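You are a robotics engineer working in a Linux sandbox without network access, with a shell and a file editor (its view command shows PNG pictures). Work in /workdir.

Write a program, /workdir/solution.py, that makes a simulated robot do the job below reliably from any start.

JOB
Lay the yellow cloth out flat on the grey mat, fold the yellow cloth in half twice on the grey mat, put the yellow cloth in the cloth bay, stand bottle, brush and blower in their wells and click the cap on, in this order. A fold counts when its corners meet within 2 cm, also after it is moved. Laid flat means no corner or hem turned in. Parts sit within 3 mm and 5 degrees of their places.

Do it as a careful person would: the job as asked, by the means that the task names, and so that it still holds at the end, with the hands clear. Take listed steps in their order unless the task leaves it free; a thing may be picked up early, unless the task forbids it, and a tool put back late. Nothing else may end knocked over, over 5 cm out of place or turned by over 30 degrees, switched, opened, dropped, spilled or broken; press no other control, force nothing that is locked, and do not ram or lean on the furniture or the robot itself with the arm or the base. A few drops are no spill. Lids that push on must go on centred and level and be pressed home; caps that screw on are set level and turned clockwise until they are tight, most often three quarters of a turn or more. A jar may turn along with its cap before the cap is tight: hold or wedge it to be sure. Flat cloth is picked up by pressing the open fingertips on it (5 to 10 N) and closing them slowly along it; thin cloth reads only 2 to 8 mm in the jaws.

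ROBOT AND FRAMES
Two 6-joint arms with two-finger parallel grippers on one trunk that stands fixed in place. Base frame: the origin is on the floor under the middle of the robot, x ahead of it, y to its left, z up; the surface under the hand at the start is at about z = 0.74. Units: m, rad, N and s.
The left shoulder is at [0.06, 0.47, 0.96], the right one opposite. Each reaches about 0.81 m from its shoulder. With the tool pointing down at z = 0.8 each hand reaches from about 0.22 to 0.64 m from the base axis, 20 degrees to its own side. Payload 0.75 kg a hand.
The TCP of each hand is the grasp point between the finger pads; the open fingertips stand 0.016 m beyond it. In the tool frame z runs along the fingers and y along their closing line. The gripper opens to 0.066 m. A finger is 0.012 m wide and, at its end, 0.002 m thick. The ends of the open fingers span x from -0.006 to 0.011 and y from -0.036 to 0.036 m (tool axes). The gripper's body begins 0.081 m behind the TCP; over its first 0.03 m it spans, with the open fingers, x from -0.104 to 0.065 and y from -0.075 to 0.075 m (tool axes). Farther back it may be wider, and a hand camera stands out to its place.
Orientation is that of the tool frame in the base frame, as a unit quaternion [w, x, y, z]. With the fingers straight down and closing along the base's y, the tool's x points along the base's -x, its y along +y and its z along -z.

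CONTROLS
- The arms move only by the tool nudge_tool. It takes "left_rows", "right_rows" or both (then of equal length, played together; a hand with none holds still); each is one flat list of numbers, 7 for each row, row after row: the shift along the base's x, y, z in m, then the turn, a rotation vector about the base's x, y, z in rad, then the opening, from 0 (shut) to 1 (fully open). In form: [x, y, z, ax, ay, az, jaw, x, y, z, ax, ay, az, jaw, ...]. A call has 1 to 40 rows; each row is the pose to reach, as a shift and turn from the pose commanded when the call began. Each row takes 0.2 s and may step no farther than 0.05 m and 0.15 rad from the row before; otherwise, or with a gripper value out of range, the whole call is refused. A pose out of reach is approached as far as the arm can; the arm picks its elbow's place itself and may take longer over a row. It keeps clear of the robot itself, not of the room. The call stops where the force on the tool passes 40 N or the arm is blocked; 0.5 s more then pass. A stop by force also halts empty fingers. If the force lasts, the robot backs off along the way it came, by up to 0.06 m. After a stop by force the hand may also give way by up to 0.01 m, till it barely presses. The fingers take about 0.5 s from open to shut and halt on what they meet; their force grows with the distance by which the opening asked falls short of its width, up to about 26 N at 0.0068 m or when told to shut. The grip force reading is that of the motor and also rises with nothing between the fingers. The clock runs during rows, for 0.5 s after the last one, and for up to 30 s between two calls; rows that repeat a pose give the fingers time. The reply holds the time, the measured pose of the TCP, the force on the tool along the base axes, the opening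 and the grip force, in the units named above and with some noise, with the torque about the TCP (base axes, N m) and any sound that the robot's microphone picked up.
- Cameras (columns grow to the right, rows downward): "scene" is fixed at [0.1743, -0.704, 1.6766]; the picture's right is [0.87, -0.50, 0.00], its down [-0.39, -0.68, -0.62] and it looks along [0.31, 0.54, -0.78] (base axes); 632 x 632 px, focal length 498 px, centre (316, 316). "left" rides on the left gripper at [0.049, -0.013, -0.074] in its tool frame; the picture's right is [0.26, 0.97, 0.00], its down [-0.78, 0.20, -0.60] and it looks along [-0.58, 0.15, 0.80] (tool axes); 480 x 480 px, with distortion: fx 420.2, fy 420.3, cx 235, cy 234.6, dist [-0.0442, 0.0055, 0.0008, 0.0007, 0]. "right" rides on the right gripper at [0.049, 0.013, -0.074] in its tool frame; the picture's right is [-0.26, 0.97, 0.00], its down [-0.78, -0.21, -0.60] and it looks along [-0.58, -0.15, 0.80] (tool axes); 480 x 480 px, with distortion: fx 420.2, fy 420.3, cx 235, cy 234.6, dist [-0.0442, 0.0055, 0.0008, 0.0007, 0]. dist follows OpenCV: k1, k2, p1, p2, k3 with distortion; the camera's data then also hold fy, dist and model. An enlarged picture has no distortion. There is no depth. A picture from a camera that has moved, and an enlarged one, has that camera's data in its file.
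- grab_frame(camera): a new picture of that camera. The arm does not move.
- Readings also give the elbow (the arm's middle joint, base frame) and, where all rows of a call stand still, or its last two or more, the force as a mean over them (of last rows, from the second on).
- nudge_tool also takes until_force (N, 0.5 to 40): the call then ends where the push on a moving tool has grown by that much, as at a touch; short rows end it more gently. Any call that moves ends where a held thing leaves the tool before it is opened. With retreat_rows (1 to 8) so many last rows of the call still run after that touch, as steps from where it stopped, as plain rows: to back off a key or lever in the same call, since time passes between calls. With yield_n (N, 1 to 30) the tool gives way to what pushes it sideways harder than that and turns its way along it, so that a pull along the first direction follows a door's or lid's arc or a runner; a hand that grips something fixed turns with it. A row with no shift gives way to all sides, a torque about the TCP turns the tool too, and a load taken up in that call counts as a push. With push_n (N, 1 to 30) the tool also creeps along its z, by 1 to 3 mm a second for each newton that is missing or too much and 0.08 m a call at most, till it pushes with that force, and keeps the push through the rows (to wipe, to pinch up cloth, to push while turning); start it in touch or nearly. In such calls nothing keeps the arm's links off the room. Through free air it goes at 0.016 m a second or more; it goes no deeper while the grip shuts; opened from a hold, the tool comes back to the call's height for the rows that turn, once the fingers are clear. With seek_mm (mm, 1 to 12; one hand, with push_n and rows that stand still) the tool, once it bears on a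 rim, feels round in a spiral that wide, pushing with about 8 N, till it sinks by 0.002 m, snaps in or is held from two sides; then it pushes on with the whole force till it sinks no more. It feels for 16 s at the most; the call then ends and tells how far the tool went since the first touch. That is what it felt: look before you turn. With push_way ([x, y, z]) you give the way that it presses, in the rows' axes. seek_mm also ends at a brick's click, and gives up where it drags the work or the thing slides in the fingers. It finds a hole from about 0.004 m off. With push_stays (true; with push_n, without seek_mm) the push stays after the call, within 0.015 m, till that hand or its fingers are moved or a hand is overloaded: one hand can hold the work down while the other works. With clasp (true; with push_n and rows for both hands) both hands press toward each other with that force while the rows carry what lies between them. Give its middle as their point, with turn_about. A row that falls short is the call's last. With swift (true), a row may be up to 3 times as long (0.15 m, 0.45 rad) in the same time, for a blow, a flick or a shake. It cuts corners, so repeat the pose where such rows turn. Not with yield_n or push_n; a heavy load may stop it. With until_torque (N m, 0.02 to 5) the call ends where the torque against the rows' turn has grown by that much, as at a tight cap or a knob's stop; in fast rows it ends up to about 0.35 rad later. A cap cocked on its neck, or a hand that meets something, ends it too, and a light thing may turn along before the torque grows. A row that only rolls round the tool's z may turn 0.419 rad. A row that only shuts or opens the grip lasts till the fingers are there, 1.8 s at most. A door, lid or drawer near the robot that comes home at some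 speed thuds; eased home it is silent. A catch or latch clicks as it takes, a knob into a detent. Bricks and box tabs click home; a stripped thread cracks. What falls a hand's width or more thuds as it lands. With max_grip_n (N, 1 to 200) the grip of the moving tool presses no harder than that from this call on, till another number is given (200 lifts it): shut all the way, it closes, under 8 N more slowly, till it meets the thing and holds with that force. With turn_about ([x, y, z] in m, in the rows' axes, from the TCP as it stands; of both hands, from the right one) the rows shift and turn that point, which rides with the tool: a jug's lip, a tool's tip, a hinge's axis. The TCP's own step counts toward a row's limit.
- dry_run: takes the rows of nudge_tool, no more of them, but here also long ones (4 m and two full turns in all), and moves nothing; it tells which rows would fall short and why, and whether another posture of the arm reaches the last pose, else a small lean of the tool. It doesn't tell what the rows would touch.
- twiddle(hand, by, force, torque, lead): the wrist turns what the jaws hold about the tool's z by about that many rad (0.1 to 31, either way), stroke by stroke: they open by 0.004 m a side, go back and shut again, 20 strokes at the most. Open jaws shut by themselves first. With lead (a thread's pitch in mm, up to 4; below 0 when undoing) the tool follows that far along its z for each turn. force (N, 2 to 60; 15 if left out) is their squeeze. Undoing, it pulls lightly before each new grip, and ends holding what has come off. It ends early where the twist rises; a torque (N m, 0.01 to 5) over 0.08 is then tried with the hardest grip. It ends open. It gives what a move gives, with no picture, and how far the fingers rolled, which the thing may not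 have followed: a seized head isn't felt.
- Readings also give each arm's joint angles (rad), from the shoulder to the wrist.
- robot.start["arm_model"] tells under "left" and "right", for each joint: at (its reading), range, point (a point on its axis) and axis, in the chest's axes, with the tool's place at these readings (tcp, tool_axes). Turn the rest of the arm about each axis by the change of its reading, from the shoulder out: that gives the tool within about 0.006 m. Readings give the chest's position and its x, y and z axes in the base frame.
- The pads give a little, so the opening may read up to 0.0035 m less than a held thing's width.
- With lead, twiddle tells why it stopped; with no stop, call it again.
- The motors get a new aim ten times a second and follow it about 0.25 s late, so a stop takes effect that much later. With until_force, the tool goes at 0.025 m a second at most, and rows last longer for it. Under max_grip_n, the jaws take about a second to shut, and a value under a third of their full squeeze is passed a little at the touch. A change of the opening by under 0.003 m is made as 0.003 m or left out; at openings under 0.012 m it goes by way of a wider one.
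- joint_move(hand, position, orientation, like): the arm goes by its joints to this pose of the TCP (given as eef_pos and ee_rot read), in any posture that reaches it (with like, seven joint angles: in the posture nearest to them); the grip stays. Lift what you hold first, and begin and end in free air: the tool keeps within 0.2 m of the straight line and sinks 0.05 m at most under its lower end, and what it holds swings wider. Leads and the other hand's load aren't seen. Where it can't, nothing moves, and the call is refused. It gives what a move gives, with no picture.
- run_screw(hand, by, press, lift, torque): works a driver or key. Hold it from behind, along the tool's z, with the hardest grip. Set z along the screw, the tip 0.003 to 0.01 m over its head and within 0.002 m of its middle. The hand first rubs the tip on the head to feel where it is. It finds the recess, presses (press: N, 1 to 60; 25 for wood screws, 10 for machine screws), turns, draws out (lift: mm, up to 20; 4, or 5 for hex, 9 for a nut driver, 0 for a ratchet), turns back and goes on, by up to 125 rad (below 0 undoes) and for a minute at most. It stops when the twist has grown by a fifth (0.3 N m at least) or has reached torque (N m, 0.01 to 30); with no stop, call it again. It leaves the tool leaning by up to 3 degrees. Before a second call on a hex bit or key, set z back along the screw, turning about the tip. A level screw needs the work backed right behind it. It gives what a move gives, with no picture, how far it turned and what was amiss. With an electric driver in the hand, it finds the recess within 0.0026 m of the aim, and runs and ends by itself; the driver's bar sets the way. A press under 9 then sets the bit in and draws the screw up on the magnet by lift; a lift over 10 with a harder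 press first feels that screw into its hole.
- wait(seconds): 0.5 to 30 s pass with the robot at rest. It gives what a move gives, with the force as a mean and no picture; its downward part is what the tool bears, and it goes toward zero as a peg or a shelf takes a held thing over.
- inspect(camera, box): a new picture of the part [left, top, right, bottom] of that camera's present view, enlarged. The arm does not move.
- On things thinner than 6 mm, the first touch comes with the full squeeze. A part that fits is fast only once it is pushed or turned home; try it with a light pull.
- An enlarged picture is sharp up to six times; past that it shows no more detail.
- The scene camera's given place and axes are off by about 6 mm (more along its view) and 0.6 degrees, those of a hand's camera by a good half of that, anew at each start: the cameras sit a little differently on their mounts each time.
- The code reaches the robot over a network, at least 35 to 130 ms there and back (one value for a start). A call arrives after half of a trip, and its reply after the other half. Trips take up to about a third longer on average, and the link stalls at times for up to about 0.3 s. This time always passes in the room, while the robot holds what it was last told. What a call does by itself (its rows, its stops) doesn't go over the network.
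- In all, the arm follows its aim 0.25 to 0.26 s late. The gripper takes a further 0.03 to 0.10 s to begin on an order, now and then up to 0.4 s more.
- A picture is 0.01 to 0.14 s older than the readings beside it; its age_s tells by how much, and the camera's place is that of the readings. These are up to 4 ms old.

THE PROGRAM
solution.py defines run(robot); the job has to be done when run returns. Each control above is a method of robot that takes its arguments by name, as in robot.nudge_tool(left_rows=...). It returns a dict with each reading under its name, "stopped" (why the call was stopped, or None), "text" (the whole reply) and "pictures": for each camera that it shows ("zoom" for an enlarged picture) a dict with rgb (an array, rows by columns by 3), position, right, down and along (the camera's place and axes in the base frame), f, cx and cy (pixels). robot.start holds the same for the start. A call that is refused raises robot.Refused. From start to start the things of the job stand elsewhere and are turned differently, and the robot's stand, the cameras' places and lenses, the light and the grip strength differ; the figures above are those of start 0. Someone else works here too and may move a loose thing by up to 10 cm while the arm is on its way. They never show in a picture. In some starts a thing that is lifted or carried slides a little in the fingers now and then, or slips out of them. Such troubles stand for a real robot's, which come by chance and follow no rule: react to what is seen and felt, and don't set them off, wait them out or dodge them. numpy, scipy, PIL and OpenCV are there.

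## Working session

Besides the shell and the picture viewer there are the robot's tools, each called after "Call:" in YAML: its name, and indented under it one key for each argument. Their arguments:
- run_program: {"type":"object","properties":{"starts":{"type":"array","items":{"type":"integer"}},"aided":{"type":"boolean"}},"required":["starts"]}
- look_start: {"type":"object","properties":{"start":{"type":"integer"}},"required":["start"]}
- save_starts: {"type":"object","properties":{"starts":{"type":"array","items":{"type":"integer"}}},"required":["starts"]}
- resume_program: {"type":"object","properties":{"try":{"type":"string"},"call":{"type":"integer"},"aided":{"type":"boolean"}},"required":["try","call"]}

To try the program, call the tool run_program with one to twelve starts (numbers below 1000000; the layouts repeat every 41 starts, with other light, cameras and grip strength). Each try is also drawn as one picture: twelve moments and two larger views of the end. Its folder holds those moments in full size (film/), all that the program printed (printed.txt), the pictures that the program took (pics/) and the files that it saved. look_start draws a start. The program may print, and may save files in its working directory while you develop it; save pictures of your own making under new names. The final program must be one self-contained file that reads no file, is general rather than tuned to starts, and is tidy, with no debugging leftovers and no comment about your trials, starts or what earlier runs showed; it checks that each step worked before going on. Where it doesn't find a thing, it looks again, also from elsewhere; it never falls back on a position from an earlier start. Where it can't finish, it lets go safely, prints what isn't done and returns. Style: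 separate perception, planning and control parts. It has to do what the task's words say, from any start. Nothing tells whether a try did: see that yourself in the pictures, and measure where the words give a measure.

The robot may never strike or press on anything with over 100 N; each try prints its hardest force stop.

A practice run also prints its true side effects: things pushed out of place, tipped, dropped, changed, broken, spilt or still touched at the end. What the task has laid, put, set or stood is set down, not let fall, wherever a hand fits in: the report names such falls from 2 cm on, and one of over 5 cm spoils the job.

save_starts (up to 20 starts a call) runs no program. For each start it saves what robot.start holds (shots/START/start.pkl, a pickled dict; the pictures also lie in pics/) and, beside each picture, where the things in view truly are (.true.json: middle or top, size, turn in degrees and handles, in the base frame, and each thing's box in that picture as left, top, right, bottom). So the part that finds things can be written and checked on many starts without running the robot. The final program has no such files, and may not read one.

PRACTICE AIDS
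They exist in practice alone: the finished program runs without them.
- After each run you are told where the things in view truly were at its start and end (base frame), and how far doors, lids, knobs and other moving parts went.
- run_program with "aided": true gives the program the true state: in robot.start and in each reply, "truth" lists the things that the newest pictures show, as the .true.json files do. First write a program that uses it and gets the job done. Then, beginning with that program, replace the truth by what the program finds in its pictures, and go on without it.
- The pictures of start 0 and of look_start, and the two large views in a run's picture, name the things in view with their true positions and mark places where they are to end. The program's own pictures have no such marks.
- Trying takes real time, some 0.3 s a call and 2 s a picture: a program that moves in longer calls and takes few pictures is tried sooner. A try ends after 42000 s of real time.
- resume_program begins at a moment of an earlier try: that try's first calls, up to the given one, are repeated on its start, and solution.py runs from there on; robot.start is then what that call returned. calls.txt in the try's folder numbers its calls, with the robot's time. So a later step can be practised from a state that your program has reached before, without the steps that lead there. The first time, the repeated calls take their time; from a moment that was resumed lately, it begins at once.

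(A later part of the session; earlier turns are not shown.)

```bash
cd /workdir; cat dev/devrun.py dev/runner.py dev/lib.py dev/mock.py dev/pdata.py dev/t_parts.py; cat queue/all.py; ls queue; sed -n 1,30p dev/jobs.py
```

```text
"""logging harness around src"""
import sys,time,traceback; sys.path.insert(0,'/workdir/dev')
from exp import *
import lib
class Log:
    def __init__(s,robot):
        s.robot=robot; s.truth={}; s.L=[]; s.t0=time.time(); s.f=open('log.txt','w'); s.g=open('trace.txt','w'); s.clock=0; s.n=0; s.stage='start'; s.rig=None; s.events=[]
        s.note(robot.start)
        for n in ('nudge_tool','wait','grab_frame','inspect'):
            def wrapf(f):
                def g(**k):
                    r=f(**k); s.n+=1; s.note(r); s.trace(k,r); return r
                return g
            setattr(robot,n,wrapf(getattr(robot,n)))
        look=Rig.look
        def look2(rig,cam,box=None):
            v=look(rig,cam,box); s.L.append(dict(v=v,stage=s.stage,n=s.n,clock=s.clock,truth=dict(s.truth))); return v
        Rig.look=look2
    def note(s,r):
        s.clock=r.get('clock',s.clock)
        for t in r.get('truth') or []: s.truth[t['name']]=t
        if r.get('stopped'): s.p('STOP',r['stopped'])
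    def trace(s,k,r):
        if 'left_wrist_force' in r: print(s.n,'%.1f'%s.clock,{a:(len(b)//7 if a.endswith('rows') else b) for a,b in k.items()},*[(h[0],r3(r[h+'_eef_pos']),[round(x) for x in r[h+'_wrist_force']],r[h+'_opening']) for h in HANDS],r.get('stopped') or '',file=s.g,flush=True)
    def p(s,*a): print('[%d %.0f]'%(s.n,s.clock),' '.join(map(str,a)).replace('np.float64','').replace('np.True_','True').replace('np.False_','False'),file=s.f,flush=True)
    def P(s,*a): s.p(*a); print('[%.0f]'%s.clock,*a)
    def mine(s,p): return s.rig.calibration.case(np.array(p)-np.r_[s.bay,0])
    def cloth(s):
        t=s.truth['yellow cloth']; return s.mine(t['own_corners']),t['lies_open']
    def wrap(s,cls,name,after=None,before=None):
        f=getattr(cls,name)
        def g(self,*a,**k):
            if before: before(self,*a,**k)
            try: r=f(self,*a,**k)
            except Exception as e: s.p(name,'raised',repr(e)); raise
            if after: after(self,r,*a,**k)
            return r
        setattr(cls,name,g)
    def zoom(s,c,r=.3):
        v=s.scene; px=v.project(c); h=min(r*v.focal[0]/norm(c-v.pose.p),315); px=np.clip(px,h,631-h)
        return s.rig.look('scene',[px[0]-h,px[1]-h,px[0]+h,px[1]+h])
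    def save(s):
        out=[]
        for e in s.L:
            d=e['v'].__dict__.copy(); d['pose']=(d['pose'].p,d['pose'].r); d['read']=(d['read'].p,d['read'].r); d['rgb']=cv2.imencode('.png',d['rgb'])[1].tobytes()
            out.append({**{k:v for k,v in e.items() if k!='v'},'view':d})
        cal=s.rig.calibration; lf=s.rig.room.leaflet
        pickle.dump(dict(L=out,cal=(cal.rough,cal.errors,cal.covariance),bay=getattr(s,'bay',None),events=s.events,leaflet=(lf.p,lf.r)),open('dev.pkl','wb'))
        print('real',round(time.time()-s.t0))
def load_dev(run):
    D=pickle.load(open(f'/workdir/runs/{run}/dev.pkl','rb'))
    cal=Calibration(D['cal'][0][:3],D['cal'][0][3:]); cal.adopt(D['cal'][1]); cal.covariance=D['cal'][2]; D['cal']=cal
    for e in D['L']:
        v=View.__new__(View); v.__dict__.update(e['view']); v.pose=Pose(*v.pose); v.read=Pose(*v.read); v.rgb=cv2.imdecode(np.frombuffer(v.rgb,np.uint8),1); e['v']=v
    D['mine']=lambda p: cal.case(np.array(p)-np.r_[D['bay'],0])
    return D
def dev_start(d,rig):
    d.rig=rig; d.bay=np.array(d.truth['cloth bay']['top'][:2]); d.views=views=survey(rig); cal=rig.calibration
    d.scene=[v for v in views if v.camera=='scene'][0]; lf=rig.room.leaflet
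    d.p('doubt',[round(cal.doubt(h,cal.mat([0,.1*-SIDE[h],.78]))*1000,1) for h in HANDS],len(views),len(cal.sightings),'leaflet',r3(cal.mat.inv()(lf.p)),round(np.degrees(bearing(lf.r[:,0]))))
    true_parts(d)
def watch_cloth(d):
    def state(): C,o=d.cloth(); return r3(C),o
    def held(w): 
        C=d.cloth()[0]; return {h[0]:(int(norm(C-w.rig.tip(h)).argmin()),r3(norm(C-w.rig.tip(h)).min()),r3(w.rig.tip(h)),w.rig.opening[h]) for h in w.held}
    def after_outline(w,o,*a,**k):
        C,op=d.cloth(); d.events.append(dict(kind='outline',stage=d.stage,n=d.n,points=o.points,known=o.known,centre=o.centre,area=o.area,C=C,open=op,tips=[(t.index,t.point,t.out,t.angles) for t in o.tips]))
        d.p('outline area %.2f'%(o.area/CLOTH_SIDE**2),state(),[(round(t.score,2),int(norm(C-t.point).argmin()),r3(norm((C-t.point)[:,:2]).min())) for t in o.tips if t.score>.2])
        if o.area>.2*CLOTH_SIDE**2 and (o.area>.85*CLOTH_SIDE**2 or d.stage!='spread'):
            sh=Sheet(o); d.p('   sheet',r3(sh.sides),'ragged',r3(sh.ragged),'blunt',r3(sh.blunt),'true sides',r3(norm(C-np.roll(C,-1,0))))
    d.wrap(ClothWork,'outline',after_outline)
    d.wrap(ClothWork,'pinch',lambda w,r,*a,**k:d.p('pinched',held(w),state()),lambda w,holds,jaws,*a,**k:d.p('pinch',{h[0]:(r3(x.tip),round(x.facing,2),round(norm(x.lean),2),jaws[h]) for h,x in holds.items()},state()))
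    d.wrap(ClothWork,'carry',lambda w,r,*a,**k:d.p('carried',held(w),state()))
    d.wrap(ClothWork,'stretch',lambda w,r,*a,**k:d.p('stretched',r3(r),held(w)))
    d.wrap(ClothWork,'release',lambda w,r,*a,**k:d.p('released',state()))
    def laid(w,r,*a,**k): d.p('variant',{a:round(float(b),3) for a,b in getattr(w,'v',{}).items()}); w.v={}
    d.wrap(ClothWork,'spread_once',laid)
    d.wrap(ClothWork,'shift',lambda w,r,*a,**k:d.p('shifted',state()))
    def sm(w,o,q,places): d.p('smooth',{int(k):(bool(v),r3(q.lack[k])) for k,v in places.items()},'support %.2f'%q.support,r3(q.corners[:,:2]))
    d.wrap(ClothWork,'smooth',None,sm)
    def pre(w,S,push): w.C0=d.cloth()[0]
    def stroked(w,r,S,push):
        C,op=d.cloth()
        for h,(a,b) in S.items():
            k=norm(C-b.tip).argmin(); u=unit(b.tip-a.tip); f=lambda c:r3([(c-b.tip)@u+.012,(c-b.tip)@np.cross(UP,u),c[2]-TABLE])
            d.p('stroke',h[0],r3(a.tip[:2]),r3(b.tip[:2]),'lean %.1f'%norm(a.lean),'c%d'%k,f(w.C0[k]),'->',f(C[k]),'others',r3(np.delete(norm(C-w.C0),k)),op)
    d.wrap(ClothWork,'stroke',stroked,pre)
    d.wrap(ClothWork,'pinch_edge',lambda w,r,*a,**k:d.p('pinched',held(w),state()),lambda w,*a:d.p('pinch edge',state()))
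    def hang(rig,r,*a,**k):
        if d.work.held: d.p('hang',held(d.work),state()); d.zoom(np.mean([rig.tip(h) for h in d.work.held],0)-.1*UP,.27)
    d.wrap(Rig,'wait',hang)
def misses(C):
    D=norm(C[:,None]-C[None]); return r3(D[np.triu_indices(4,1)])

def dev_resume(d,rig,run):
    """take the calibration of an earlier try"""
    d.rig=rig
    if isinstance(run,int): cal=load_cal(run); d.bay=cal.bay; pic=pickle.load(open(f'/workdir/dev/cal_{run}.pkl','rb'))[4]; lf=None
    else: D=load_dev(run); cal=D['cal']; d.bay=D['bay']; lf=Pose(*D['leaflet']); pic=pickle.load(open(f'/workdir/shots/{int(run.split("start")[1])}/start.pkl','rb'))['pictures']['scene']
    rig.calibration=cal; rig.room=Room(cal); d.scene=rig.view('scene',pic)
    for h in HANDS:
        if d.robot.start[h+'_grasp_force']>5: rig.jaw[h]=0.
    if lf is not None: rig.room.leaflet,rig.room.leaflet_half=lf,LEAFLET_HALF+.02
    rig.look('scene'); true_parts(d)
import sys; sys.path.insert(0,'/workdir/dev')
from devrun import *
def run(robot):
    seed=seed_of(); name=None
    for f in sorted(glob.glob(f'/workdir/queue/{seed}_*.py')):
        try: os.rename(f,f+'.taken'); name=f; break
        except OSError: pass
    code=open(name+'.taken').read() if name else open('/workdir/queue/all.py').read()
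    open('job.py','w').write(code); print(name,time.strftime('%X'))
    d=Log(robot); rig=Rig(robot); G=dict(globals(),d=d,rig=rig,robot=robot,seed=seed,rng=np.random.default_rng(seed))
    try: exec(compile(open('/workdir/dev/jobs.py').read(),'jobs.py','exec'),G); exec(compile(code,'job.py','exec'),G)
    except Exception as e:
        d.P('ERR',[(f.filename.split("/")[-1],f.lineno) for f in traceback.extract_tb(sys.exc_info()[2])[1:] if 'devrun' not in f.filename],repr(e))
    finally: d.save()
import os,glob,pickle,sys,json
os.environ.setdefault('OMP_NUM_THREADS','1'); os.environ.setdefault('OPENBLAS_NUM_THREADS','1')
for _f in sorted(glob.glob('/workdir/src/*.py')): exec(compile(open(_f).read(),_f,'exec'))
np.set_printoptions(precision=4,suppress=True,linewidth=170)
from montage import montage
def rd_joints(r):
    return {h:np.array(r[h+'_joint angles'])[[0,1,3,4,5,6]]*[SIDE[h],1,1,SIDE[h],1,SIDE[h]] for h in HANDS}
def mkview(cam,pic,r): return View(cam,pic,rd_joints(r),{h:r[h+'_opening'] for h in HANDS})
def shot(i):
    s=pickle.load(open(f'/workdir/shots/{i}/start.pkl','rb')); T={}
    for c in ['scene','left','right']:
        for x in json.load(open(f'/workdir/shots/{i}/pics/000_{c}.true.json'))['things']: T[x['name']]=x
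    return {c:mkview(c,s['pictures'][c],s) for c in s['pictures']},T
SHOTS=list(range(46))+[82,83,1000,2001]
def load_log(run):
    L=pickle.load(open(f'/workdir/runs/{run}/log.pkl','rb'))
    for e in L:
        v=View.__new__(View); v.__dict__.update(e['view']); v.pose=Pose(*v.pose); v.read=Pose(*v.read); e['v']=v
    return L
def load_cal(seed):
    rough,err,cov,bay,pic,_=pickle.load(open(f'/workdir/dev/cal_{seed}.pkl','rb')); cal=Calibration(rough[:3],rough[3:]); cal.adopt(err); cal.covariance=cov; cal.bay=bay; return cal
"""kinematic stand-in for the robot: python mock.py START [file]"""
import sys,os,runpy; from copy import deepcopy; sys.path.insert(0,'/workdir/dev')
from lib import *
class Mock:
    class Refused(Exception): pass
    def __init__(s,seed):
        s.start=pickle.load(open(f'/workdir/shots/{seed}/start.pkl','rb')); V,s.T=shot(seed)
        s.start['truth']=list(s.T.values()); s.r={k:v for k,v in s.start.items() if k!='pictures'}
        s.q=rd_joints(s.start); s.held={}; s.t=0; s.n=0
        for h in HANDS: s.r[h+'_opening']=.066
    def reply(s,pics=None):
        r=dict(s.r); r['clock']=s.t; r['stopped']=None; r['pictures']=pics or {}; r['truth']=deepcopy(list(s.T.values())); s.n+=1
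        for h in HANDS:
            q=s.q[h]*[SIDE[h],1,1,SIDE[h],1,SIDE[h]]; r[h+'_joint angles']=list(np.insert(q,2,0))
        return r
    def nudge_tool(s,**k):
        n=0
        for h in HANDS:
            if h+'_rows' not in k: continue
            rows=np.array(k[h+'_rows']).reshape(-1,7); assert 1<=len(rows)<=40; assert n in (0,len(rows)); n=len(rows)
            P0=forward(h,s.q[h]); last=P0
            for row in rows:
                P=Pose(P0.p+row[:3],rot_exp(row[3:6])@P0.r); g=last.gap(P); assert g[0]<=.0505 and g[1]<=.151,('row too long',g); last=P
                q=inverse(h,P,s.q[h])
                if q is not None: s.q[h]=q
                else: print('mock: out of reach',h,P.p)
            C=s.T['yellow cloth']['own_corners']; tip=forward(h,s.q[h])(TIP)
            if rows[-1,6]<.02 and h not in s.held: s.held[h]=int(norm(np.array(C)-tip).argmin())
            if rows[-1,6]>.1: s.held.pop(h,None)
            if h in s.held: C[s.held[h]]=list(tip)
            s.r[h+'_opening']=max(.066*rows[-1,6],.003)
        s.t+=n*.2+.5
        return s.reply()
    def wait(s,seconds): s.t+=seconds; return s.reply()
    def grab_frame(s,camera):
        p=dict(s.start['pictures'][camera]); 
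        if camera!='scene':
            P=forward(camera,s.q[camera])@CAMERA_MOUNT[camera]; p.update(position=P.p,right=P.r[:,0],down=P.r[:,1],along=P.r[:,2],rgb=p['rgb']*0+90)
            v=View(camera,p,s.q,None)
            if getattr(s,"rig",None): v.pose=s.rig.calibration.camera_pose(v)
            img=np.ascontiguousarray(p['rgb']); C=np.array(s.poly if getattr(s,'poly',None) is not None else s.T['yellow cloth']['own_corners']); C=at_height(C,TABLE); C=C[np.argsort([bearing(c-C.mean(0)) for c in C])]
            pts=np.vstack([np.linspace(a,b,12) for a,b in zip(C,np.roll(C,-1,0))]); fill(img,v.project(pts),(200,170,30)); p['rgb']=img
        return s.reply({camera:p})
    def inspect(s,camera,box): return Mock.grab_frame(s,camera)
if __name__=='__main__':
    import traceback
    for seed in sys.argv[1].split(','):
        d=f'/tmp/mock_start{seed}'; os.makedirs(d,exist_ok=True); os.chdir(d); m=Mock(int(seed)); os.environ['MOCK']='1'
        print('== start',seed)
        try: runpy.run_path(sys.argv[2] if len(sys.argv)>2 else '/workdir/solution.py')['run'](m)
        except Exception: print([(f.filename.split("/")[-1],f.lineno) for f in traceback.extract_tb(sys.exc_info()[2])[1:]],repr(sys.exc_info()[1]))
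        print('sim',round(m.t),'calls',m.n)
import sys; sys.path.insert(0,'/workdir/dev')
from devrun import *
FULL={'bottle':'screen cleaner bottle','brush':'red vent brush','blower':'black dust blower','cap':'blue spray cap'}
def true_part(t,mine,case):
    c=mine(t['centre']); h=t['size'][2]
    if t['tilt']<30: a=UP
    else:
        a=heading(np.radians(t['yaw']-90)); a*=np.sign(a@(c-case.p)); a=a*np.sin(np.radians(t['tilt']))+UP*np.cos(np.radians(t['tilt']))
    return c-h/2*a,a
def data(pat):
    for r in sorted(glob.glob('/workdir/runs/'+pat)):
        D=load_dev(os.path.basename(r)); D['name']=os.path.basename(r)
        for e in D['L']: e['v'].pose=D['cal'].camera_pose(e['v'])
        yield D
from pdata import *
for D in data(sys.argv[1]):
    cal=D['cal']; room=Room(cal); room.leaflet,room.leaflet_half=Pose(*D['leaflet']),.23; T=D['L'][-1]['truth']
    SV=[e['v'] for e in D['L'] if e['stage']=='start']; cal.grey=mat_grey(SV,cal); t0=time.time()
    S=[Sight(v,cal) for v in SV if v.camera=='right'][:3]; out=[]; found=[]
    def err(p,n):
        if p is None: return None
        f,a=true_part(T[FULL[n]],D['mine'],cal.case); c=f+a*T[FULL[n]]['size'][2]/2
        return '%s %.0f'%(r3(p.middle-c),np.degrees(np.arccos(np.clip(p.axis@a,-1,1))))
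    for n in ('blower','bottle','brush','cap'):
        p=locate_part(n,S,room); 
        ev=''
        if p is not None and n=='cap':
            e=hollow_evidence(S,p); ev='ev%.1f'%e
            if e<0: p=p.reversed()
        out.append((n[:3],err(p,n),'%.2f'%match(S,p) if p else '',ev))
        if p is not None: found.append(p); [s.hide(p) for s in S]
    print(D['name'][4:],'%.1fs'%(time.time()-t0),*[' '.join(map(str,o)) for o in out],sep=' | '); out=[]; t0=time.time()
    for n in ('blower','bottle','brush','cap'):
        for e in [e for e in D['L'] if e['stage']==FULL[n]][:2]:
            S=[Sight(e['v'],cal,[p for p in found if p.name!=n])]; p=locate_part(n,S,room); ev=''
            if p is not None and n=='cap':
                x=hollow_evidence(S,p); ev='ev%.1f'%x
                if x<0: p=p.reversed()
            out.append((err(p,n),'%.2f'%match(S,p) if p else '',ev))
    print('     %.1fs'%(time.time()-t0),*[' '.join(map(str,o)) for o in out],sep=' | ')
dev_start(d,rig); d.stage='parts'
for n in ['screen cleaner bottle','red vent brush','black dust blower','blue spray cap']:
    if n not in d.truth: d.P('unseen',n); continue
    c=d.mine(d.truth[n]['centre']); d.stage=n
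    rig.sight({'right':c},.19,tilt=-.5)
    rig.sight({'right':c},.2,tilt=.1,swing=.9*rng.choice([-1,1]))
rig.sight({'right':rig.calibration.case([.128,0,CASE_TOP])},.18,tilt=0.)
2_a.py.taken
all.py
def begin(src=None):
    global w
    dev_start(d,rig) if src is None else dev_resume(d,rig,src)
    robot.rig=rig; w=d.work=ClothWork(rig); watch_cloth(d)
    if src==2: rig.room.leaflet=Pose([.76,0,0],rot_z(np.radians(-5)))
    if src is not None: w.middle=at_height(d.cloth()[0].mean(0),TABLE)
    w.rounds=20; w.wipe_push=3.
    w.v1=dict(flips=(0,np.pi),jaw=(.55,.55),push=6,rows=4,wider=0,keep=0,travel=.175,trail=.45,inset=(.011,.011),lead=0.008)
    w.v2=dict(rotate=0,flips=(0,np.pi),jaw=(1.,1.),push=8,rows=6,wider=0,keep=1,travel=.16,trail=.45,inset=(.02,.012),lead=0.003); w.v3=dict(jaw=.8,low=.05)
def rel():
    C=d.cloth()[0]; return r3(C-C.mean(0)*[1,1,0]-[0,0,TABLE])
def f1(o=None):
    o=o or w.outline(); d.stage='f1'; w.fold_first(Sheet(o)); o=w.outline(distance=.38); d.P('f1',sorted(misses(d.cloth()[0]))[:2],d.n); return o
def f2(o=None):
    o=o or w.outline(distance=.38); d.stage='f2'; w.fold_second(Sheet(o)); o=w.outline(distance=.3); d.P('f2',max(misses(d.cloth()[0])),rel(),d.n); return o
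def st(o=None):
    o=o or w.outline(distance=.3); d.stage='st'; w.stow(Sheet(o)); o=w.outline(['right'],.3,BAY_FLOOR+.004); d.P('st',max(misses(d.cloth()[0])),rel(),r3(rig.calibration.case.inv()(d.cloth()[0]).mean(0))); return o
def level_hold(hand,point,facing,opening,lean=LEVEL):
    """fingertips level; jaws close across facing"""
    best=None
    for flip in (0,np.pi):
        home=bearing(point-SHOULDER[hand]); f=home+wrap(facing+flip-home)
        for t in sorted(np.arange(-.85,.9,.05),key=abs):
            h=Hold(point,f,t*heading(f)+lean)
            if all(rig.room.admits(hand,p,opening,.005) is not None for p in (h.pose,hover_over(h))):
                c=abs(t)+.15*abs(f-home)
                if best is None or c<best[0]: best=(c,h)
                break
    return best
def any_hand(point,facing,opening):
```

```bash
cd /workdir; cat src/l_plan_cloth.py
```

```text
# ======================================================================================================
# Planning: holding and laying the cloth
# ======================================================================================================
LEANS = np.array([LEVEL] + [size * heading(k * np.pi / 6) for size in np.arange(0.08, 1.15, 0.08) for k in range(12)])


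class Hold:
    """Where the fingertips are, the bearing that the hand faces, and the level vector that its fingers lean to."""

    def __init__(self, tip, facing, lean=LEVEL):
        self.tip, self.facing, self.lean = np.asarray(tip, float), facing, lean
        turn = rot_exp(np.cross(lean, UP)) @ tool_turn(facing)
        self.pose = Pose(self.tip - turn @ TIP, turn)

    @staticmethod
    def of(hand, pose):
        level = at_height(pose.r[:, 2], 0)
        lean = unit(level) * np.arctan2(norm(level), -pose.r[2, 2])
        home = bearing(pose.p - SHOULDER[hand])
        facing = bearing(-rot_exp(np.cross(UP, lean)) @ pose.r[:, 0])
        return Hold(pose(TIP), home + wrap(facing - home), lean)

    def at(self, tip, lean=None):
        return Hold(tip, self.facing, self.lean if lean is None else lean)

    def towards(self, other, t):
        return Hold(*(a + t * (b - a) for a, b in zip((self.tip, self.facing, self.lean), (other.tip, other.facing, other.lean))))


def plan_pinch(room, hand, point, facing, slop=0.0, turn=0.0, joints=None, both_ways=True):
    """A hold with both fingertips level at the point, and its cost; None if there is none.

    The hand faces `facing` or its opposite within `slop`, and must be able to turn by `turn` afterwards."""
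    home, options = bearing(point - SHOULDER[hand]), []
    for flip in (0, np.pi) if both_ways else (0,):
        for off in 0.15 * np.arange(-int(slop / 0.15), int(slop / 0.15) + 1):
            roll = wrap(facing + flip + off - home)
            twist = 0.12 * (abs(roll) + abs(roll + turn)) + 2 * max(0, abs(roll) - 2.2, abs(roll + turn) - 2.2)
            options += [(2 * abs(off) + abs(tilt) + twist, home + roll, tilt) for tilt in np.arange(-0.6, 0.85, 0.1)]
    for cost, facing, tilt in sorted(options):
        hold = Hold(point, facing, tilt * heading(facing))
        if all(room.admits(hand, pose, 0.045, 0.008, joints) is not None for pose in (hold.pose, hover_over(hold))):
            return hold, cost
    return None


def hover_over(hold):
    return hold.pose.shifted(-0.05 * hold.pose.r[:, 2])


def plan_tip_pinch(room, hand, tip, across, turn=0.0, joints=None):
    """Pinch a tip from its two sides, or else along it with the outer finger just beyond it."""
    if across:
        return plan_pinch(room, hand, tip.point - 0.018 * tip.out, bearing(tip.out), 0.95, turn, joints)
    return plan_pinch(room, hand, tip.point - 0.013 * tip.out, bearing(tip.out) + np.pi / 2, 0.5, turn, joints)


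def plan_fold_pinches(room, points, turn, flips=(0, np.pi)):
    """Holds at two points that close across the line between them, leaned apart as far as the arms need."""
    inward = {hand: SIDE[hand] * unit(points["left"] - points["right"]) for hand in HANDS}
    options = {hand: [] for hand in HANDS}
    for hand, point in points.items():
        home = bearing(point - SHOULDER[hand])
        for roll in (wrap(bearing(inward[hand]) + flip - home) for flip in flips):
            twist = 0.12 * (abs(roll) + abs(roll + turn)) + 2 * max(0, abs(roll) - 2.4, abs(roll + turn) - 2.2)
            for lean in np.arange(-0.2, 0.95, 0.1):
                hold = Hold(point, home + roll, lean * inward[hand])
                ends = [room.admits(hand, pose, 0.04, 0.008) for pose in (hold.pose, hover_over(hold))]
                if all(q is not None for q in ends):
                    options[hand].append((twist + (2 if hand == "left" else 1) * (abs(lean) + lean ** 2), hold, ends[0]))
    for left, right in sorted(product(*options.values()), key=lambda pair: pair[0][0] + pair[1][0]):
        if room.arms_apart({"left": left[2], "right": right[2]}) >= ARM_GAP + 0.015:
            return {"left": left[1], "right": right[1]}
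    raise Failed("the cloth is out of reach")


def clear_hold(room, hand, hold, last=LEVEL, joints=None):
    """The hold, leaned no more than reach and clearance need; with the added lean and the joint readings."""
    for extra in LEANS[np.argsort(norm(LEANS) + 0.5 * norm(LEANS - last))]:
        leaned = hold.at(hold.tip, hold.lean + extra)
        q = room.admits(hand, leaned.pose, 0.022, 0.008, joints)
        if q is not None:
            return leaned, extra, q
    raise Failed(f"the {hand} hand cannot hold the cloth there")


def blend(first, last, t):
    """Holds on the way between two stages; two hands swing round their middle."""
    holds = {hand: first[hand].towards(hold, t) for hand, hold in last.items()}
    if len(holds) == 1:
        return holds
    a, b, now = (at_height(stage["left"].tip - stage["right"].tip, 0) for stage in (first, last, holds))
    line = heading(bearing(a) + t * wrap(bearing(b) - bearing(a))) * ((1 - t) * norm(a) + t * norm(b))
    return {hand: hold.at(hold.tip - SIDE[hand] * (line - now) / 2) for hand, hold in holds.items()}


def plan_carry(room, joints, stages):
    """Poses that take the hands from their joint readings through stages of holds."""
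    last = {hand: Hold.of(hand, room.calibration.arm[hand].tool(joints[hand])) for hand in stages[0]}
    poses, extras = {hand: [] for hand in last}, {hand: LEVEL for hand in last}
    for stage in stages:
        steps = 1 + int(max(max(norm(hold.tip - last[hand].tip) / 0.04, abs(hold.facing - last[hand].facing) / 0.25)
                            for hand, hold in stage.items()))
        for t in np.arange(1, steps + 1) / steps:
            holds = blend(last, stage, t)
            middle = np.mean([hold.tip for hold in holds.values()], 0)
            for apart in np.arange(0, 0.9, 0.12):
                found = {hand: clear_hold(room, hand, hold.at(hold.tip, hold.lean + apart * unit(at_height(middle - hold.tip, 0))),
                                          extras[hand], joints if len(holds) == 1 else None) for hand, hold in holds.items()}
                if len(holds) == 1 or room.arms_apart({hand: found[hand][2] for hand in HANDS}) >= ARM_GAP:
                    break
            for hand, (hold, extras[hand], _) in found.items():
                poses[hand].append(hold.pose)
        last = stage
    return poses


def lay_stages(ends, way, length, travel, trail, fullness=1.6):
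    """Stages that lay cloth, hanging `length` below the fingertips, along `way` and keep it taut meanwhile.

    Towards the end the fingers lean back at the cloth by `trail`."""
    angles = np.linspace(0, np.pi / 2, 9)
    curve = [(0.0, 1 + 0.03 / length)] + [(0.06 + 0.94 * np.sin(a) ** (2 / fullness), abs(np.cos(a)) ** (2 / fullness)) for a in angles]
    return [{hand: end.at(end.tip - travel * (1 - along) * way + high * length * UP, end.lean - trail * max(0, 1 - high) * way)
             for hand, end in ends.items()} for along, high in curve]


def edge_turn(tips):
    """The turn that brings the edge between the hands' tips across the robot."""
    return wrap(np.pi / 2 - bearing(tips["left"].point - tips["right"].point))


def freshness(tip, worn):
    """Corners that were just held are pleated, and better left to hang."""
    return 1.0 if all(norm(tip.point - point) > 0.05 for point in worn) else 0.55 if tip.square else 0.35


def edge_candidates(outline, worn):
    """Pairs of tips, each with how likely they end one edge of the cloth and are good to hold."""
    pairs = []
    for a, b in permutations(outline.tips, 2):
        edge, span = outline.between(a, b), norm(b.point - a.point)
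        if (0.23 if outline.area < 0.45 * CLOTH_SIDE ** 2 else 0.17) < span < 0.345 and len(edge) * outline.CELL < 1.5 * span:
            bulge = np.abs((edge - a.point) @ np.cross(unit(b.point - a.point), UP)).max()
            ends = np.prod([tip.score * (1 + 0.3 * tip.square) * freshness(tip, worn) for tip in (a, b)])
            pairs.append((ends * np.clip((span - 0.05) / 0.24, 0, 1) * np.exp(-(bulge / 0.055) ** 2), a, b))
    return [pair for pair in pairs if pair[0] > 0.07]


def apex_candidates(outline, ends):
    """With two opposite corners lying at `ends`: each of them with the point that lies farthest off their line."""
    offsets = (outline.points - ends[0]) @ np.cross(unit(ends[1] - ends[0]), UP)
    ends = [outline.tip_near(end) for end in ends]
    apexes = [outline.tip_near(outline.points[k]) for k in (offsets.argmin(), offsets.argmax())]
    return [(abs(offsets[apex.index]) * (0.5 + apex.score), apex, end) for apex in apexes for end in ends]


def choose_pair(room, candidates):
    """The best of the pairs of tips that the hands can take, by hand; or None."""
    best = (0.0, None)
    for quality, a, b in sorted(candidates, key=lambda pair: -pair[0]):
        for tips in ({"left": a, "right": b}, {"left": b, "right": a}):
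            turn = edge_turn(tips)
            if abs(turn) < 2.0 and quality > best[0]:
                plans = [plan_tip_pinch(room, hand, tip, not tip.square, turn) for hand, tip in tips.items()]
                if None not in plans and room.arms_apart({hand: room.calibration.arm[hand].joints(plan[0].pose)
                                                          for hand, plan in zip(tips, plans)}) > ARM_GAP:
                    value = quality * np.exp(-0.12 * (abs(turn) + plans[0][1] + plans[1][1]))
                    best = max(best, (value, tips), key=lambda option: option[0])
    return best[1]


def side_candidates(outline, square, worn):
    """The ends of each side of a cloth that lies about square, with how good they are to hold."""
    tips = [outline.tip_near(outline.points[norm(outline.points - corner).argmin()]) for corner in square.corners]
    worth = [np.exp(-norm(tip.point - corner) / 0.05) * freshness(tip, worn) for tip, corner in zip(tips, square.corners)]
    return [(worth[k - 1] * worth[k], tips[k - 1], tips[k]) for k in range(4)]


def plan_stroke(room, hand, start, end, joints=None):
    """Holds for the shut fingertips at both ends of a stroke, which is shortened if it must be; or None."""
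    way, home = unit(end - start), bearing(start - SHOULDER[hand])
    facing = home + wrap(bearing(way) + np.pi / 2 - home, np.pi)
    for late, early in sorted(product((0, 0.02, 0.05), (0, 0.008, 0.016, 0.03)), key=lambda cuts: cuts[0] + 4 * cuts[1]):
        if late + early < norm(end - start) - 0.01:
            for lean in LEANS[norm(LEANS) < 1.0]:
                first, last = Hold(start + late * way, facing, lean), Hold(end - early * way, facing, lean)
                if all(room.admits(hand, pose, 0.0, 0.005, joints) is not None
                       for hold in (last, first) for pose in (hold.pose, hover_over(hold))):
                    return first, last
    return None


def plan_pin(room, hand, middle):
    """A hold that presses both open fingertips on the cloth near its middle, with the wrist drawn back."""
    for back, tilt in product((0.04, 0.07, 0.1, 0.13), np.arange(0.7, 0.05, -0.05)):
        point = middle - back * SIDE[hand] * LEFTWARD
        facing = bearing(point - SHOULDER[hand])
        hold = Hold(point, facing, tilt * heading(facing))
        if all(room.admits(hand, pose, JAW_SPAN, 0.008) is not None for pose in (hold.pose, hover_over(hold))):
            return hold
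    raise Failed("the cloth's middle is out of reach")


def smoothing_strokes(outline, square, place, draw):
    """Strokes that end just beyond a place on the square's rim.

    The first begins on the hem and draws a pleat out; the second begins farther in and turns a flap or a curl out."""
    goal, lack = square.rim[place], square.lack[place]
    out = unit(goal - square.pose.p)
    hem = outline.points[norm(outline.points - goal).argmin()]
    strokes = [(hem - 0.014 * out, goal + 0.012 * out)] if draw else []
    return strokes + [(goal - np.clip(0.025 + (0 if draw else 2 * lack), 0.06, norm(goal - square.pose.p) - 0.07) * out, goal + 0.012 * out)]


def plan_edge_pinch(room, hand, edge, inward, opening):
    """A hold with one fingertip on the table before a thick edge, and the other on top of the cloth."""
    home = bearing(edge - SHOULDER[hand])
    facing = home + wrap(bearing(inward) + np.pi / 2 - home, np.pi)
    for tilt in np.arange(0, 0.7, 0.1):
        hold = Hold(edge + (opening / 2 - 0.008) * inward + 0.003 * UP, facing, (0.02 + 0.006 / opening) * inward + tilt * heading(facing))
        if all(room.admits(hand, pose, opening, 0.005) is not None for pose in (hold.pose.shifted(0.03 * inward), hover_over(hold), hold.pose)):
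            return hold
    raise Failed("the cloth's edge is out of reach")


def cloth_place(room):
    """Where the flat cloth's middle is to lie: on the mat, short of the leaflet, and where both hands reach."""
    mat = room.calibration.mat
    place = np.array([-0.01, np.clip(mat.inv()(np.array([mat.p[0], -0.08, 0]))[1], -0.024, 0.024), TABLE])
    far_corners = mat(place + [[CLOTH_SIDE / 2, side * CLOTH_SIDE / 2, 0] for side in (1, -1)])
    place[0] -= np.clip(room.leaflet.inv()(far_corners)[:, 0].max() + 0.035, 0, 0.022)
    return mat(place)
```

```bash
cd /workdir; cat src/n_cloth.py
```

```text
# ======================================================================================================
# Control: the cloth
# ======================================================================================================
class ClothWork:
    """Spreads, folds and stows the cloth. Each fold is made by lifting the cloth along its middle."""

    def __init__(self, rig):
        self.rig, self.room, self.calibration = rig, rig.room, rig.calibration
        self.middle = self.calibration.mat([0.0, 0.3, TABLE])  # where the cloth is looked for first
        self.worn, self.opposite = [], False  # where corners were last let go, and whether they were opposite ones
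        self.held = {}  # by hand: the bearing that the held tip points to, from the bearing that the hand faces

    # ------------------------------------------------------------------------------------------ looking
    def outline(self, hands=HANDS, distance=0.46, z=TABLE + 0.002):
        """The cloth's outline, from as many pictures as it takes to see all round it."""
        rig, views = self.rig, []
        elsewhere = [self.calibration.mat([x, y, TABLE]) for x, y in ((0, 0), (0, 0.35), (0, -0.3), (0, 0.6), (0.25, 0.35))]
        targets = {hand: self.middle - 0.03 * unit(at_height(self.middle - SHOULDER[hand], 0)) for hand in hands}
        for tries in range(8):
            views += rig.sight(targets, distance, swing=0.4 * (tries % 3 - 1) * (tries > 1))
            outline = Outline(views, self.calibration, z)
            if not outline.found and not elsewhere:
                break
            wanted = [elsewhere.pop(0)] if not outline.found else [
                gap for gap in outline.gaps() if all(norm(gap - rig.tip(hand)) > 0.12 for hand in self.held)]
            if outline.found:
                self.middle = outline.centre
                if not wanted or tries >= 3:
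                    return outline
            targets = {min(hands, key=lambda hand: norm(point - SHOULDER[hand])): point for point in wanted[::-1]}
        raise Failed("the cloth is not to be seen")

    # ------------------------------------------------------------------------------------------ holding
    def holds(self):
        return {hand: Hold.of(hand, self.rig.tool(hand)) for hand in self.held}

    def grips(self, hand):
        return self.rig.opening[hand] > 0.0006

    def approach(self, holds, jaws=None):
        """Bring the hands over their holds, open unless `jaws` says otherwise; an idle hand gets out of the way."""
        goals = {hand: self.rig.arm(hand).joints(hover_over(hold)) for hand, hold in holds.items()}
        goals.update({hand: resting_joints(self.room, hand) for hand in HANDS if hand not in holds and hand not in self.held})
        self.rig.travel(goals, hold=1, jaws=jaws or {hand: 1.0 for hand in holds})

    def touch(self, holds, jaws, push):
        """From the hover, set the fingertips down and press."""
        rig = self.rig
        rig.glide({hand: [hold.pose.shifted(0.016 * UP)] for hand, hold in holds.items()}, 0.08, jaws=jaws)
        rig.settle({hand: hold.pose.shifted(0.013 * UP) for hand, hold in holds.items()}, 0.002, 2)
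        rig.glide({hand: [hold.pose.shifted(0.002 * UP)] for hand, hold in holds.items()}, 0.05)
        rig.grip(jaws, 3, push_n=push, push_way=[0, 0, -1])

    def pinch(self, holds, jaws, push=6.0, rows=4):
        """Press the fingertips down and close them over so many rows."""
        rig = self.rig
        self.touch(holds, jaws, push)
        for _ in range(2):
            closing = {hand: [(1e-4 * (k % 2) * UP, LEVEL, max(0, rig.jaw[hand] * (1 - (k + 1) / rows))) for k in range(rows + 2)]
                       for hand in holds}
            if not rig.send(closing):
                break
        self.held.update({hand: 0.0 for hand in holds})

    def pinch_tips(self, tips, across, turn=0.0):
        """Pinch tips of the cloth, after a close look at each; a pinch that comes up empty is tried wider."""
        rig = self.rig
        joints = rig.joints if self.held else None
        plans = {hand: plan_tip_pinch(self.room, hand, tip, across[hand], turn, joints) for hand, tip in tips.items()}
        if None in plans.values():
            raise Failed("a corner is out of reach")
        holds = {hand: plan[0] for hand, plan in plans.items()}
        self.approach(holds)
        for hand, tip in tips.items():
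            close = Outline([rig.look(hand)], self.calibration)
            near = [other for other in (close.tips if close.found else []) if norm(other.point - tip.point) < 0.025]
            if near:
                shift = min(near, key=lambda other: norm(other.point - tip.point) - 0.01 * other.score).point - tip.point
                moved = holds[hand].at(holds[hand].tip + shift)
                holds[hand] = moved if rig.arm(hand).joints(moved.pose) is not None else holds[hand]
            elif not close.found or norm(close.points - tip.point).min() > 0.035:
                raise Failed("the corner is no longer there")
        self.pinch(holds, {hand: 0.7 if across[hand] else 0.55 for hand in holds})
        again = {hand: hold.at(hold.tip - 0.011 * tips[hand].out) for hand, hold in holds.items() if not self.grips(hand)}
        if again:
            rig.withdraw(again, 0.02)
            self.pinch(again, {hand: 0.8 for hand in again}, 8.0)
        if not all(self.grips(hand) for hand in holds):
            raise Failed("a pinch came up empty")
        self.held.update({hand: bearing(tip.out) - holds[hand].facing for hand, tip in tips.items()})

    def carry(self, stages, speed=0.14):
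        """Move the holding hands through stages; fails if the cloth leaves one of them."""
        rig = self.rig
        poses = plan_carry(self.room, rig.joints, stages)
        for _ in range(3):
            stopped = rig.glide(poses, speed)
            if not all(self.grips(hand) for hand in poses):
                raise Failed("the cloth slipped out")
            if not stopped:
                return
            reached = np.sum([[rig.tool(hand).gap(pose)[0] for pose in way] for hand, way in poses.items()], 0).argmin()
            poses = {hand: way[min(reached + 1, len(way) - 1):] for hand, way in poses.items()}
        raise Failed("the hands were stopped: " + stopped)

    def lay(self, ends, way, length, travel, trail, fullness=1.6, speed=0.11):
        """Lift the cloth clear, and lay it along `way` until the hands are at `ends`."""
        stages = lay_stages(ends, way, length, travel, trail, fullness)
        rising = blend(self.holds(), stages[0], 0.15)
        self.carry([{hand: hold.at(at_height(hold.tip, stages[0][hand].tip[2])) for hand, hold in rising.items()}, stages[0]])
        self.rig.wait(0.8)
        self.carry(stages[1:], speed)

    def release(self, jaw, away=None):
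        """Open the holding hands, each moving `away` meanwhile, and draw them back along their fingers."""
        rig, hands = self.rig, list(self.held)
        self.held = {}
        if away:
            rig.shift({hand: [away[hand]] for hand in hands}, 0.03, {hand: jaw for hand in hands})
        else:
            rig.grip({hand: jaw for hand in hands}, 2)
        rig.withdraw(hands)

    def put_down(self):
        """After a failure: lower what is still held to the table, and let go."""
        empty = {hand: self.held.pop(hand) for hand in list(self.held) if not self.grips(hand)}
        if empty:
            self.rig.grip({hand: 0.5 for hand in empty})
            self.rig.withdraw(empty)
        if len(self.held) == 1:
            self.rig.rest(*(hand for hand in HANDS if hand not in self.held))
        holds = self.holds()
        if holds:
            middle = np.mean([hold.tip for hold in holds.values()], 0)
            height = middle[2] - TABLE
            goal = np.array([self.calibration.mat.p[0] - 0.08, 0.0 if len(holds) == 2 else -0.1 * SIDE[next(iter(holds))], 0.0])
            shift = at_height(goal - middle, 0) * min(1.0, height / 0.1) if height > 0.03 else LEVEL
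            self.carry([{hand: hold.at(at_height(hold.tip + shift, TABLE + 0.012)) for hand, hold in holds.items()}])
            self.worn = [self.rig.tip(hand) for hand in holds]
            self.release(0.6)

    # ---------------------------------------------------------------------------------------- spreading
    def span(self):
        return norm(self.rig.tip("left") - self.rig.tip("right"))

    def corner_holds(self, middle, way, span, height):
        """Holds for two corners that lead the cloth along `way`, each hand turned as its corner would have it."""
        holds = {}
        for hand, hold in self.holds().items():
            tip = at_height(middle - SIDE[hand] * span / 2 * LEFTWARD, TABLE + height)
            facing = hold.facing + wrap(bearing(way - SIDE[hand] * LEFTWARD) - hold.facing - self.held[hand])
            home = bearing(tip - SHOULDER[hand])
            holds[hand] = Hold(tip, np.clip(facing, home - 2.2, home + 2.2))
        return holds

    def take_from_heap(self, outline):
        """Take the likeliest corner with the right hand, draw it out, and take a second one with the left."""
        rig, mat = self.rig, self.calibration.mat
        options = [(tip.score * freshness(tip, self.worn) * np.exp(-0.3 * plan[1]) * (1.3 if hand == "right" else 1), hand, tip)
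                   for tip in outline.tips for hand in HANDS for plan in [plan_tip_pinch(self.room, hand, tip, True)] if plan]
        if not options:
            raise Failed("no corner of the cloth is in reach")
        _, hand, tip = max(options, key=lambda option: option[0])
        self.pinch_tips({hand: tip}, {hand: True})
        place = np.array([mat.p[0] - 0.08, -0.03, TABLE])
        if hand == "left":
            self.drag("left", place + 0.012 * UP, 0.1)
            self.release(0.6)
            self.middle = place + 0.12 * LEFTWARD
            outline = self.outline(["left"], 0.4)
            self.worn = [place - 0.02 * LEFTWARD]
            if choose_pair(self.room, edge_candidates(outline, self.worn)):
                return None
            self.pinch_tips({"right": outline.tip_near(self.worn[0])}, {"right": True})
        self.drag("right", place - 0.07 * LEFTWARD + 0.07 * UP, 0.07, 0.5 * LEFTWARD)
        self.middle = place + 0.08 * LEFTWARD
        outline, held = self.outline(["left"], 0.42), at_height(rig.tip("right"), TABLE)
        options = [(tip.score * np.exp(-0.3 * plan[1] - (max(0, apart - 0.2) / 0.12) ** 2), tip) for tip in outline.tips
                   for apart in [norm(tip.point - held)] if apart > 0.09
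                   for plan in [plan_tip_pinch(self.room, "left", tip, True, 0.0, rig.joints)] if plan]
        if not options:
            raise Failed("no second corner is in reach")
        tip = max(options, key=lambda option: option[0])[1]
        self.pinch_tips({"left": tip}, {"left": True})
        return outline

    def drag(self, hand, goal, lift, lean=LEVEL):
        """Lift a held tip and draw it to the goal, where it points to the right."""
        hold = self.holds()[hand]
        home = bearing(goal - SHOULDER[hand])
        end = Hold(goal, np.clip(hold.facing + wrap(-np.pi / 2 - hold.facing - self.held[hand]), home - 1.9, home + 1.9), lean)
        ways = [hold.towards(end, t) for t in (0.25, 0.7)]
        self.carry([{hand: way.at(at_height(way.tip, TABLE + lift))} for way in ways] + [{hand: end}])

    def stretch(self, middle, way):
        """Draw the two held corners apart until the cloth between them is taut. Gives their distance."""
        self.carry([self.corner_holds(middle, way, max(0.2, min(self.span(), 0.27)), 0.1)])
        for _ in range(10):
            before = self.span()
            self.rig.grip({"left": 0.0}, 10, push_n=3, push_way=[0, 1, 0])
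            if not all(self.grips(hand) for hand in HANDS):
                raise Failed("the cloth slipped out")
            if self.span() < before + 0.006 or self.span() > 0.35:
                break
        return self.span()

    def spread_once(self, outline, square):
        """Take two corners, let the cloth hang from them, and lay it towards the robot."""
        if square is not None:
            candidates = side_candidates(outline, square, self.worn)
        else:
            candidates = apex_candidates(outline, self.worn) if self.opposite else edge_candidates(outline, self.worn)
        tips, self.opposite = choose_pair(self.room, candidates), False
        if tips is None:
            outline = self.take_from_heap(outline)
            if outline is None:
                return
        else:
            self.pinch_tips(tips, {hand: not tip.square for hand, tip in tips.items()}, edge_turn(tips))
        left, right = (self.rig.tip(hand) for hand in HANDS)
        way = AHEAD * (1 if np.cross(left - right, outline.centre - right)[2] > 0 else -1)
        middle = cloth_place(self.room)
        if square is not None and tips is not None:
            span = 0.305 - sum(0.009 if tip.square else 0.022 for tip in tips.values())
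        else:
            span = self.stretch(np.array([middle[0], -0.02, 0]), way) - 0.008
            if span > 0.33:
                self.carry([self.corner_holds(np.array([middle[0], -0.02, 0]) + 0.04 * way, way, span, 0.012)])
                self.worn, self.opposite = [self.rig.tip(hand) - 0.015 * SIDE[hand] * LEFTWARD for hand in HANDS], True
                self.release(0.6)
                return
        if way[0] > 0:
            self.held = {hand: out + np.pi for hand, out in self.held.items()}
        self.v = dict(flip=way[0] > 0, span=span, **{hand[0]: tips is not None and tips[hand].square for hand in HANDS})
        ends = self.corner_holds(middle - (CLOTH_SIDE / 2 - 0.035) * AHEAD, -AHEAD, span - 0.006, 0.006)
        self.lay(ends, -AHEAD, 0.285, 0.315, 0.3, speed=0.17)
        self.worn = [end.tip + 0.01 * unit(-AHEAD - SIDE[hand] * LEFTWARD) for hand, end in ends.items()]
        self.release(0.5)
        self.middle = middle

    def shift(self, square, outline):
        """Press the fingertips beside the two leading corners, and draw the cloth to its place."""
        rig = self.rig
        goal = Pose(cloth_place(self.room), self.calibration.mat.r) @ square.pose.inv()
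        leading = (2, 1) if goal(square.pose.p)[0] > square.pose.p[0] - 0.01 else (3, 0)
        strokes = {}
        for hand, corner in zip(HANDS, square.corners[list(leading)]):
            start = outline.points[norm(outline.points - corner).argmin()] + 0.035 * unit(square.pose.p - corner)
            strokes[hand] = plan_stroke(self.room, hand, start, goal(start) + 0.012 * unit(goal(start) - start) * (norm(goal(start) - start) < 0.012))
        if None in strokes.values():
            raise Failed("the cloth's corners are out of reach")
        self.approach({hand: stroke[0] for hand, stroke in strokes.items()}, {hand: 0.0 for hand in HANDS})
        self.stroke(strokes, 5.0)
        self.worn = [goal(point) for point in self.worn]

    def stroke(self, strokes, push):
        """From the hover, press the shut fingertips down and slide them along."""
        rig = self.rig
        self.touch({hand: first for hand, (first, _) in strokes.items()}, {hand: 0.0 for hand in strokes}, push)
        rig.glide({hand: [last.at(at_height(last.tip, rig.tip(hand)[2])).pose] for hand, (_, last) in strokes.items()},
                  0.05, push_n=push, push_way=[0, 0, -1])
        rig.glide({hand: [hover_over(last)] for hand, (_, last) in strokes.items()}, 0.1)

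    def smooth(self, outline, square, places):
        """Hold the cloth's middle down with one hand while the other strokes outwards.

        `places`: by place on the square's rim, whether to draw a pleat out there first."""
        rig = self.rig
        for hand, other in permutations(HANDS):
            lines = [line for place, draw in places.items() if (square.rim[place][1] > square.pose.p[1]) == (hand == "left")
                     for line in smoothing_strokes(outline, square, place, draw)]
            if not lines:
                continue
            pin = plan_pin(self.room, other, square.pose.p)
            joints = {**rig.joints, other: rig.arm(other).joints(pin.pose)}
            strokes = [stroke for stroke in (plan_stroke(self.room, hand, *line, joints) for line in lines) if stroke]
            if not strokes:
                continue
            self.approach({other: pin, hand: strokes[0][0]}, {other: 1.0, hand: 0.0})
            self.touch({other: pin}, {other: 1.0}, 14.0)
            for stroke in strokes:
                if stroke is not strokes[0]:
                    rig.glide({hand: [hover_over(stroke[0])]}, 0.2) if rig.tool(hand).gap(stroke[0].pose)[0] < 0.13 else \
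                        rig.travel({hand: rig.arm(hand).joints(hover_over(stroke[0]))})
                self.stroke({hand: stroke}, self.wipe_push)
            rig.withdraw([other])

    def on_mat(self, points, margin=0.0):
        return np.abs(self.calibration.mat.inv()(points)[:, :2]).max() < MAT_HALF - margin

    def lies_flat(self, outline):
        if outline.area < 0.96 * CLOTH_SIDE ** 2:
            return False
        sheet = Sheet(outline)
        return sheet.size_error(CLOTH_SIDE, CLOTH_SIDE) < 0.014 and sheet.ragged < 0.012 and sheet.blunt.max() < 0.011

    def spread(self):
        """Lay the cloth and smooth it, again and again, until it is flat on the mat. Gives its outline."""
        passes, shifts, lacked = 0, 0, np.inf
        for _ in range(self.rounds):
            outline = self.outline()
            square = Square(outline, AHEAD) if outline.area > 0.62 * CLOTH_SIDE ** 2 else None
            square = square if square is not None and square.support > 0.3 else None
            if passes and self.lies_flat(outline) and self.on_mat(outline.points):
                return outline
            try:
                worth = square is not None and square.support > 0.42 and outline.area > 0.7 * CLOTH_SIDE ** 2
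                if worth and not self.on_mat(square.corners, -0.008 if not passes else 0.0) and shifts < 2:
                    shifts += 1
                    self.shift(square, outline)
                elif worth and passes < 3 and (passes < 2 or square.lack.mean() < 0.75 * lacked):
                    places = {place: square.lack[place] > 0.018 and passes != 1 for place in (48, 32, 0, 16) if not passes or square.lack[place] > 0.009}
                    worst = square.lack.argmax()
                    if passes and square.lack[worst] > 0.01 and 1 < worst % 16 < 15:
                        places[worst] = True
                    passes, lacked = passes + 1, square.lack.mean()
                    self.smooth(outline, square, places)
                else:
                    passes, shifts = 0, 0
                    self.spread_once(outline, square)
            except Failed as trouble:
                print("spreading:", trouble)
                self.put_down()
        raise Failed("the cloth does not lie flat")

    # ------------------------------------------------------------------------------------------ folding
    def fold(self, sheet, crease, way, turn, v):
        """Pinch the cloth at the middles of its left and right edges, lift it, turn it, and lay both halves along `way`."""
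        near_right, far_right, far_left, near_left = sheet.corners
        edges = {"left": (near_left + far_left) / 2, "right": (near_right + far_right) / 2}
        points = {hand: edge + SIDE[hand] * inset * sheet.across + v["lead"] * sheet.ahead for (hand, edge), inset in zip(edges.items(), v["inset"])}
        holds = plan_fold_pinches(self.room, points, turn, v["flips"])
        self.approach(holds)
        self.pinch(holds, dict(zip(HANDS, v["jaw"])), v["push"], v["rows"])
        self.rig.shift({hand: [0.012 * UP] for hand in HANDS}, 0.02)
        if not all(self.grips(hand) for hand in holds):
            raise Failed("a pinch came up empty")
        line = points["left"] - points["right"]
        turn += wrap(np.pi / 2 - bearing(line))
        half = rot_z(turn) @ unit(line) * (self.span() + v["wider"]) / 2
        ends = {hand: Hold(at_height(crease - SIDE[hand] * half, TABLE + 0.008), hold.facing + turn, v["keep"] * rot_z(turn) @ hold.lean)
                for hand, hold in holds.items()}
        self.lay(ends, way, 0.16 - v["jaw"][0] * JAW_SPAN / 2, v["travel"], v["trail"], 1.8)
        self.release(0.2, {hand: 0.004 * way for hand in HANDS})
        self.middle = at_height(crease - 0.065 * way, TABLE)

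    def fold_first(self, sheet):
        """The strip then points at the robot, with its fold on the right."""
        mat = self.calibration.mat
        self.fold(sheet, np.array([mat.p[0] - 0.03, -0.135, 0]), -LEFTWARD, np.pi / 2, self.v1)

    def fold_second(self, strip):
        mat, case = self.calibration.mat, self.calibration.case
        if self.v2["rotate"]:
            self.fold(strip, np.array([case.p[0] - 0.01, min(-0.09, mat.p[1] + 0.045), 0]), -LEFTWARD, np.pi / 2, self.v2)
        else:
            self.fold(strip, np.array([case.p[0] - 0.06, min(-0.08, mat.p[1] + 0.06), 0]), -AHEAD, 0.0, self.v2)

    def pinch_edge(self, hand, edge, inward, jaw):
        """Press one fingertip on the cloth and keep it there, while the other pushes the edge against it."""
        rig = self.rig
        self.approach({hand: plan_edge_pinch(self.room, hand, edge, inward, jaw * JAW_SPAN)})
        close = Outline([rig.look(hand)], self.calibration, TABLE + 0.004)
        offsets = close.points[close.known] - edge if close.found else np.zeros((0, 3))
        near = offsets[(np.abs(offsets @ np.cross(inward, UP)) < 0.012) & (np.abs(offsets @ inward) < 0.025)]
        if not len(near):
            raise Failed("the cloth is no longer there")
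        self.touch({hand: plan_edge_pinch(self.room, hand, edge + (near @ inward).min() * inward, inward, jaw * JAW_SPAN)}, {hand: jaw}, 8.0)
        start = Hold.of(hand, rig.tool(hand))
        side = np.sign(start.pose.r[:, 1] @ inward)
        pivot, track, jaws = start.tip + side * jaw * JAW_SPAN / 2 * start.pose.r[:, 1], [], []
        for t in np.minimum(1, np.arange(1, 13) / 10):
            hold = start.at(start.tip, start.lean + 0.2 * t ** 2 * inward)
            jaws.append(jaw * (1 - t))
            hold = hold.at(pivot - side * max(jaws[-1] * JAW_SPAN, 0.006) / 2 * hold.pose.r[:, 1])
            track.append(rig.arm(hand).joints(hold.pose, rig.joints[hand]))
        if any(q is None for q in track):
            raise Failed("the cloth's edge is out of reach")
        rig.play({hand: np.array(track)}, {hand: jaws})
        self.held[hand] = 0.0

    def stow(self, square):
        """Take the folded cloth by its right edge, and draw it over the case's wall into the bay."""
        v, case = self.v3, self.calibration.case
        self.pinch_edge("right", (square.corners[0] + square.corners[1]) / 2, square.across, v["jaw"])
        hold = self.holds()["right"]
        end = Hold(case.p, hold.facing + wrap(bearing(case.r[:, 1]) - bearing(square.across)))
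        top, last = CASE_TOP + v["low"], v["jaw"] * JAW_SPAN - 0.102
        way = ((0.15, top, 0.4), (0.06, top, 0.4), (0.01, CASE_TOP + 0.035, 0.4), (last + 0.015, CASE_TOP + 0.005, 0.4), (last, BAY_FLOOR + 0.012, 0.3))
        self.carry([{"right": hold.at(hold.tip - 0.02 * square.across + 0.03 * UP)}]
                   + [{"right": end.at(case([0, y, z]), lean * case.r[:, 1])} for y, z, lean in way], 0.08)
        self.release(0.35, {"right": -0.008 * case.r[:, 1] + 0.004 * UP})
        self.middle = case([0, 0, TABLE])
```

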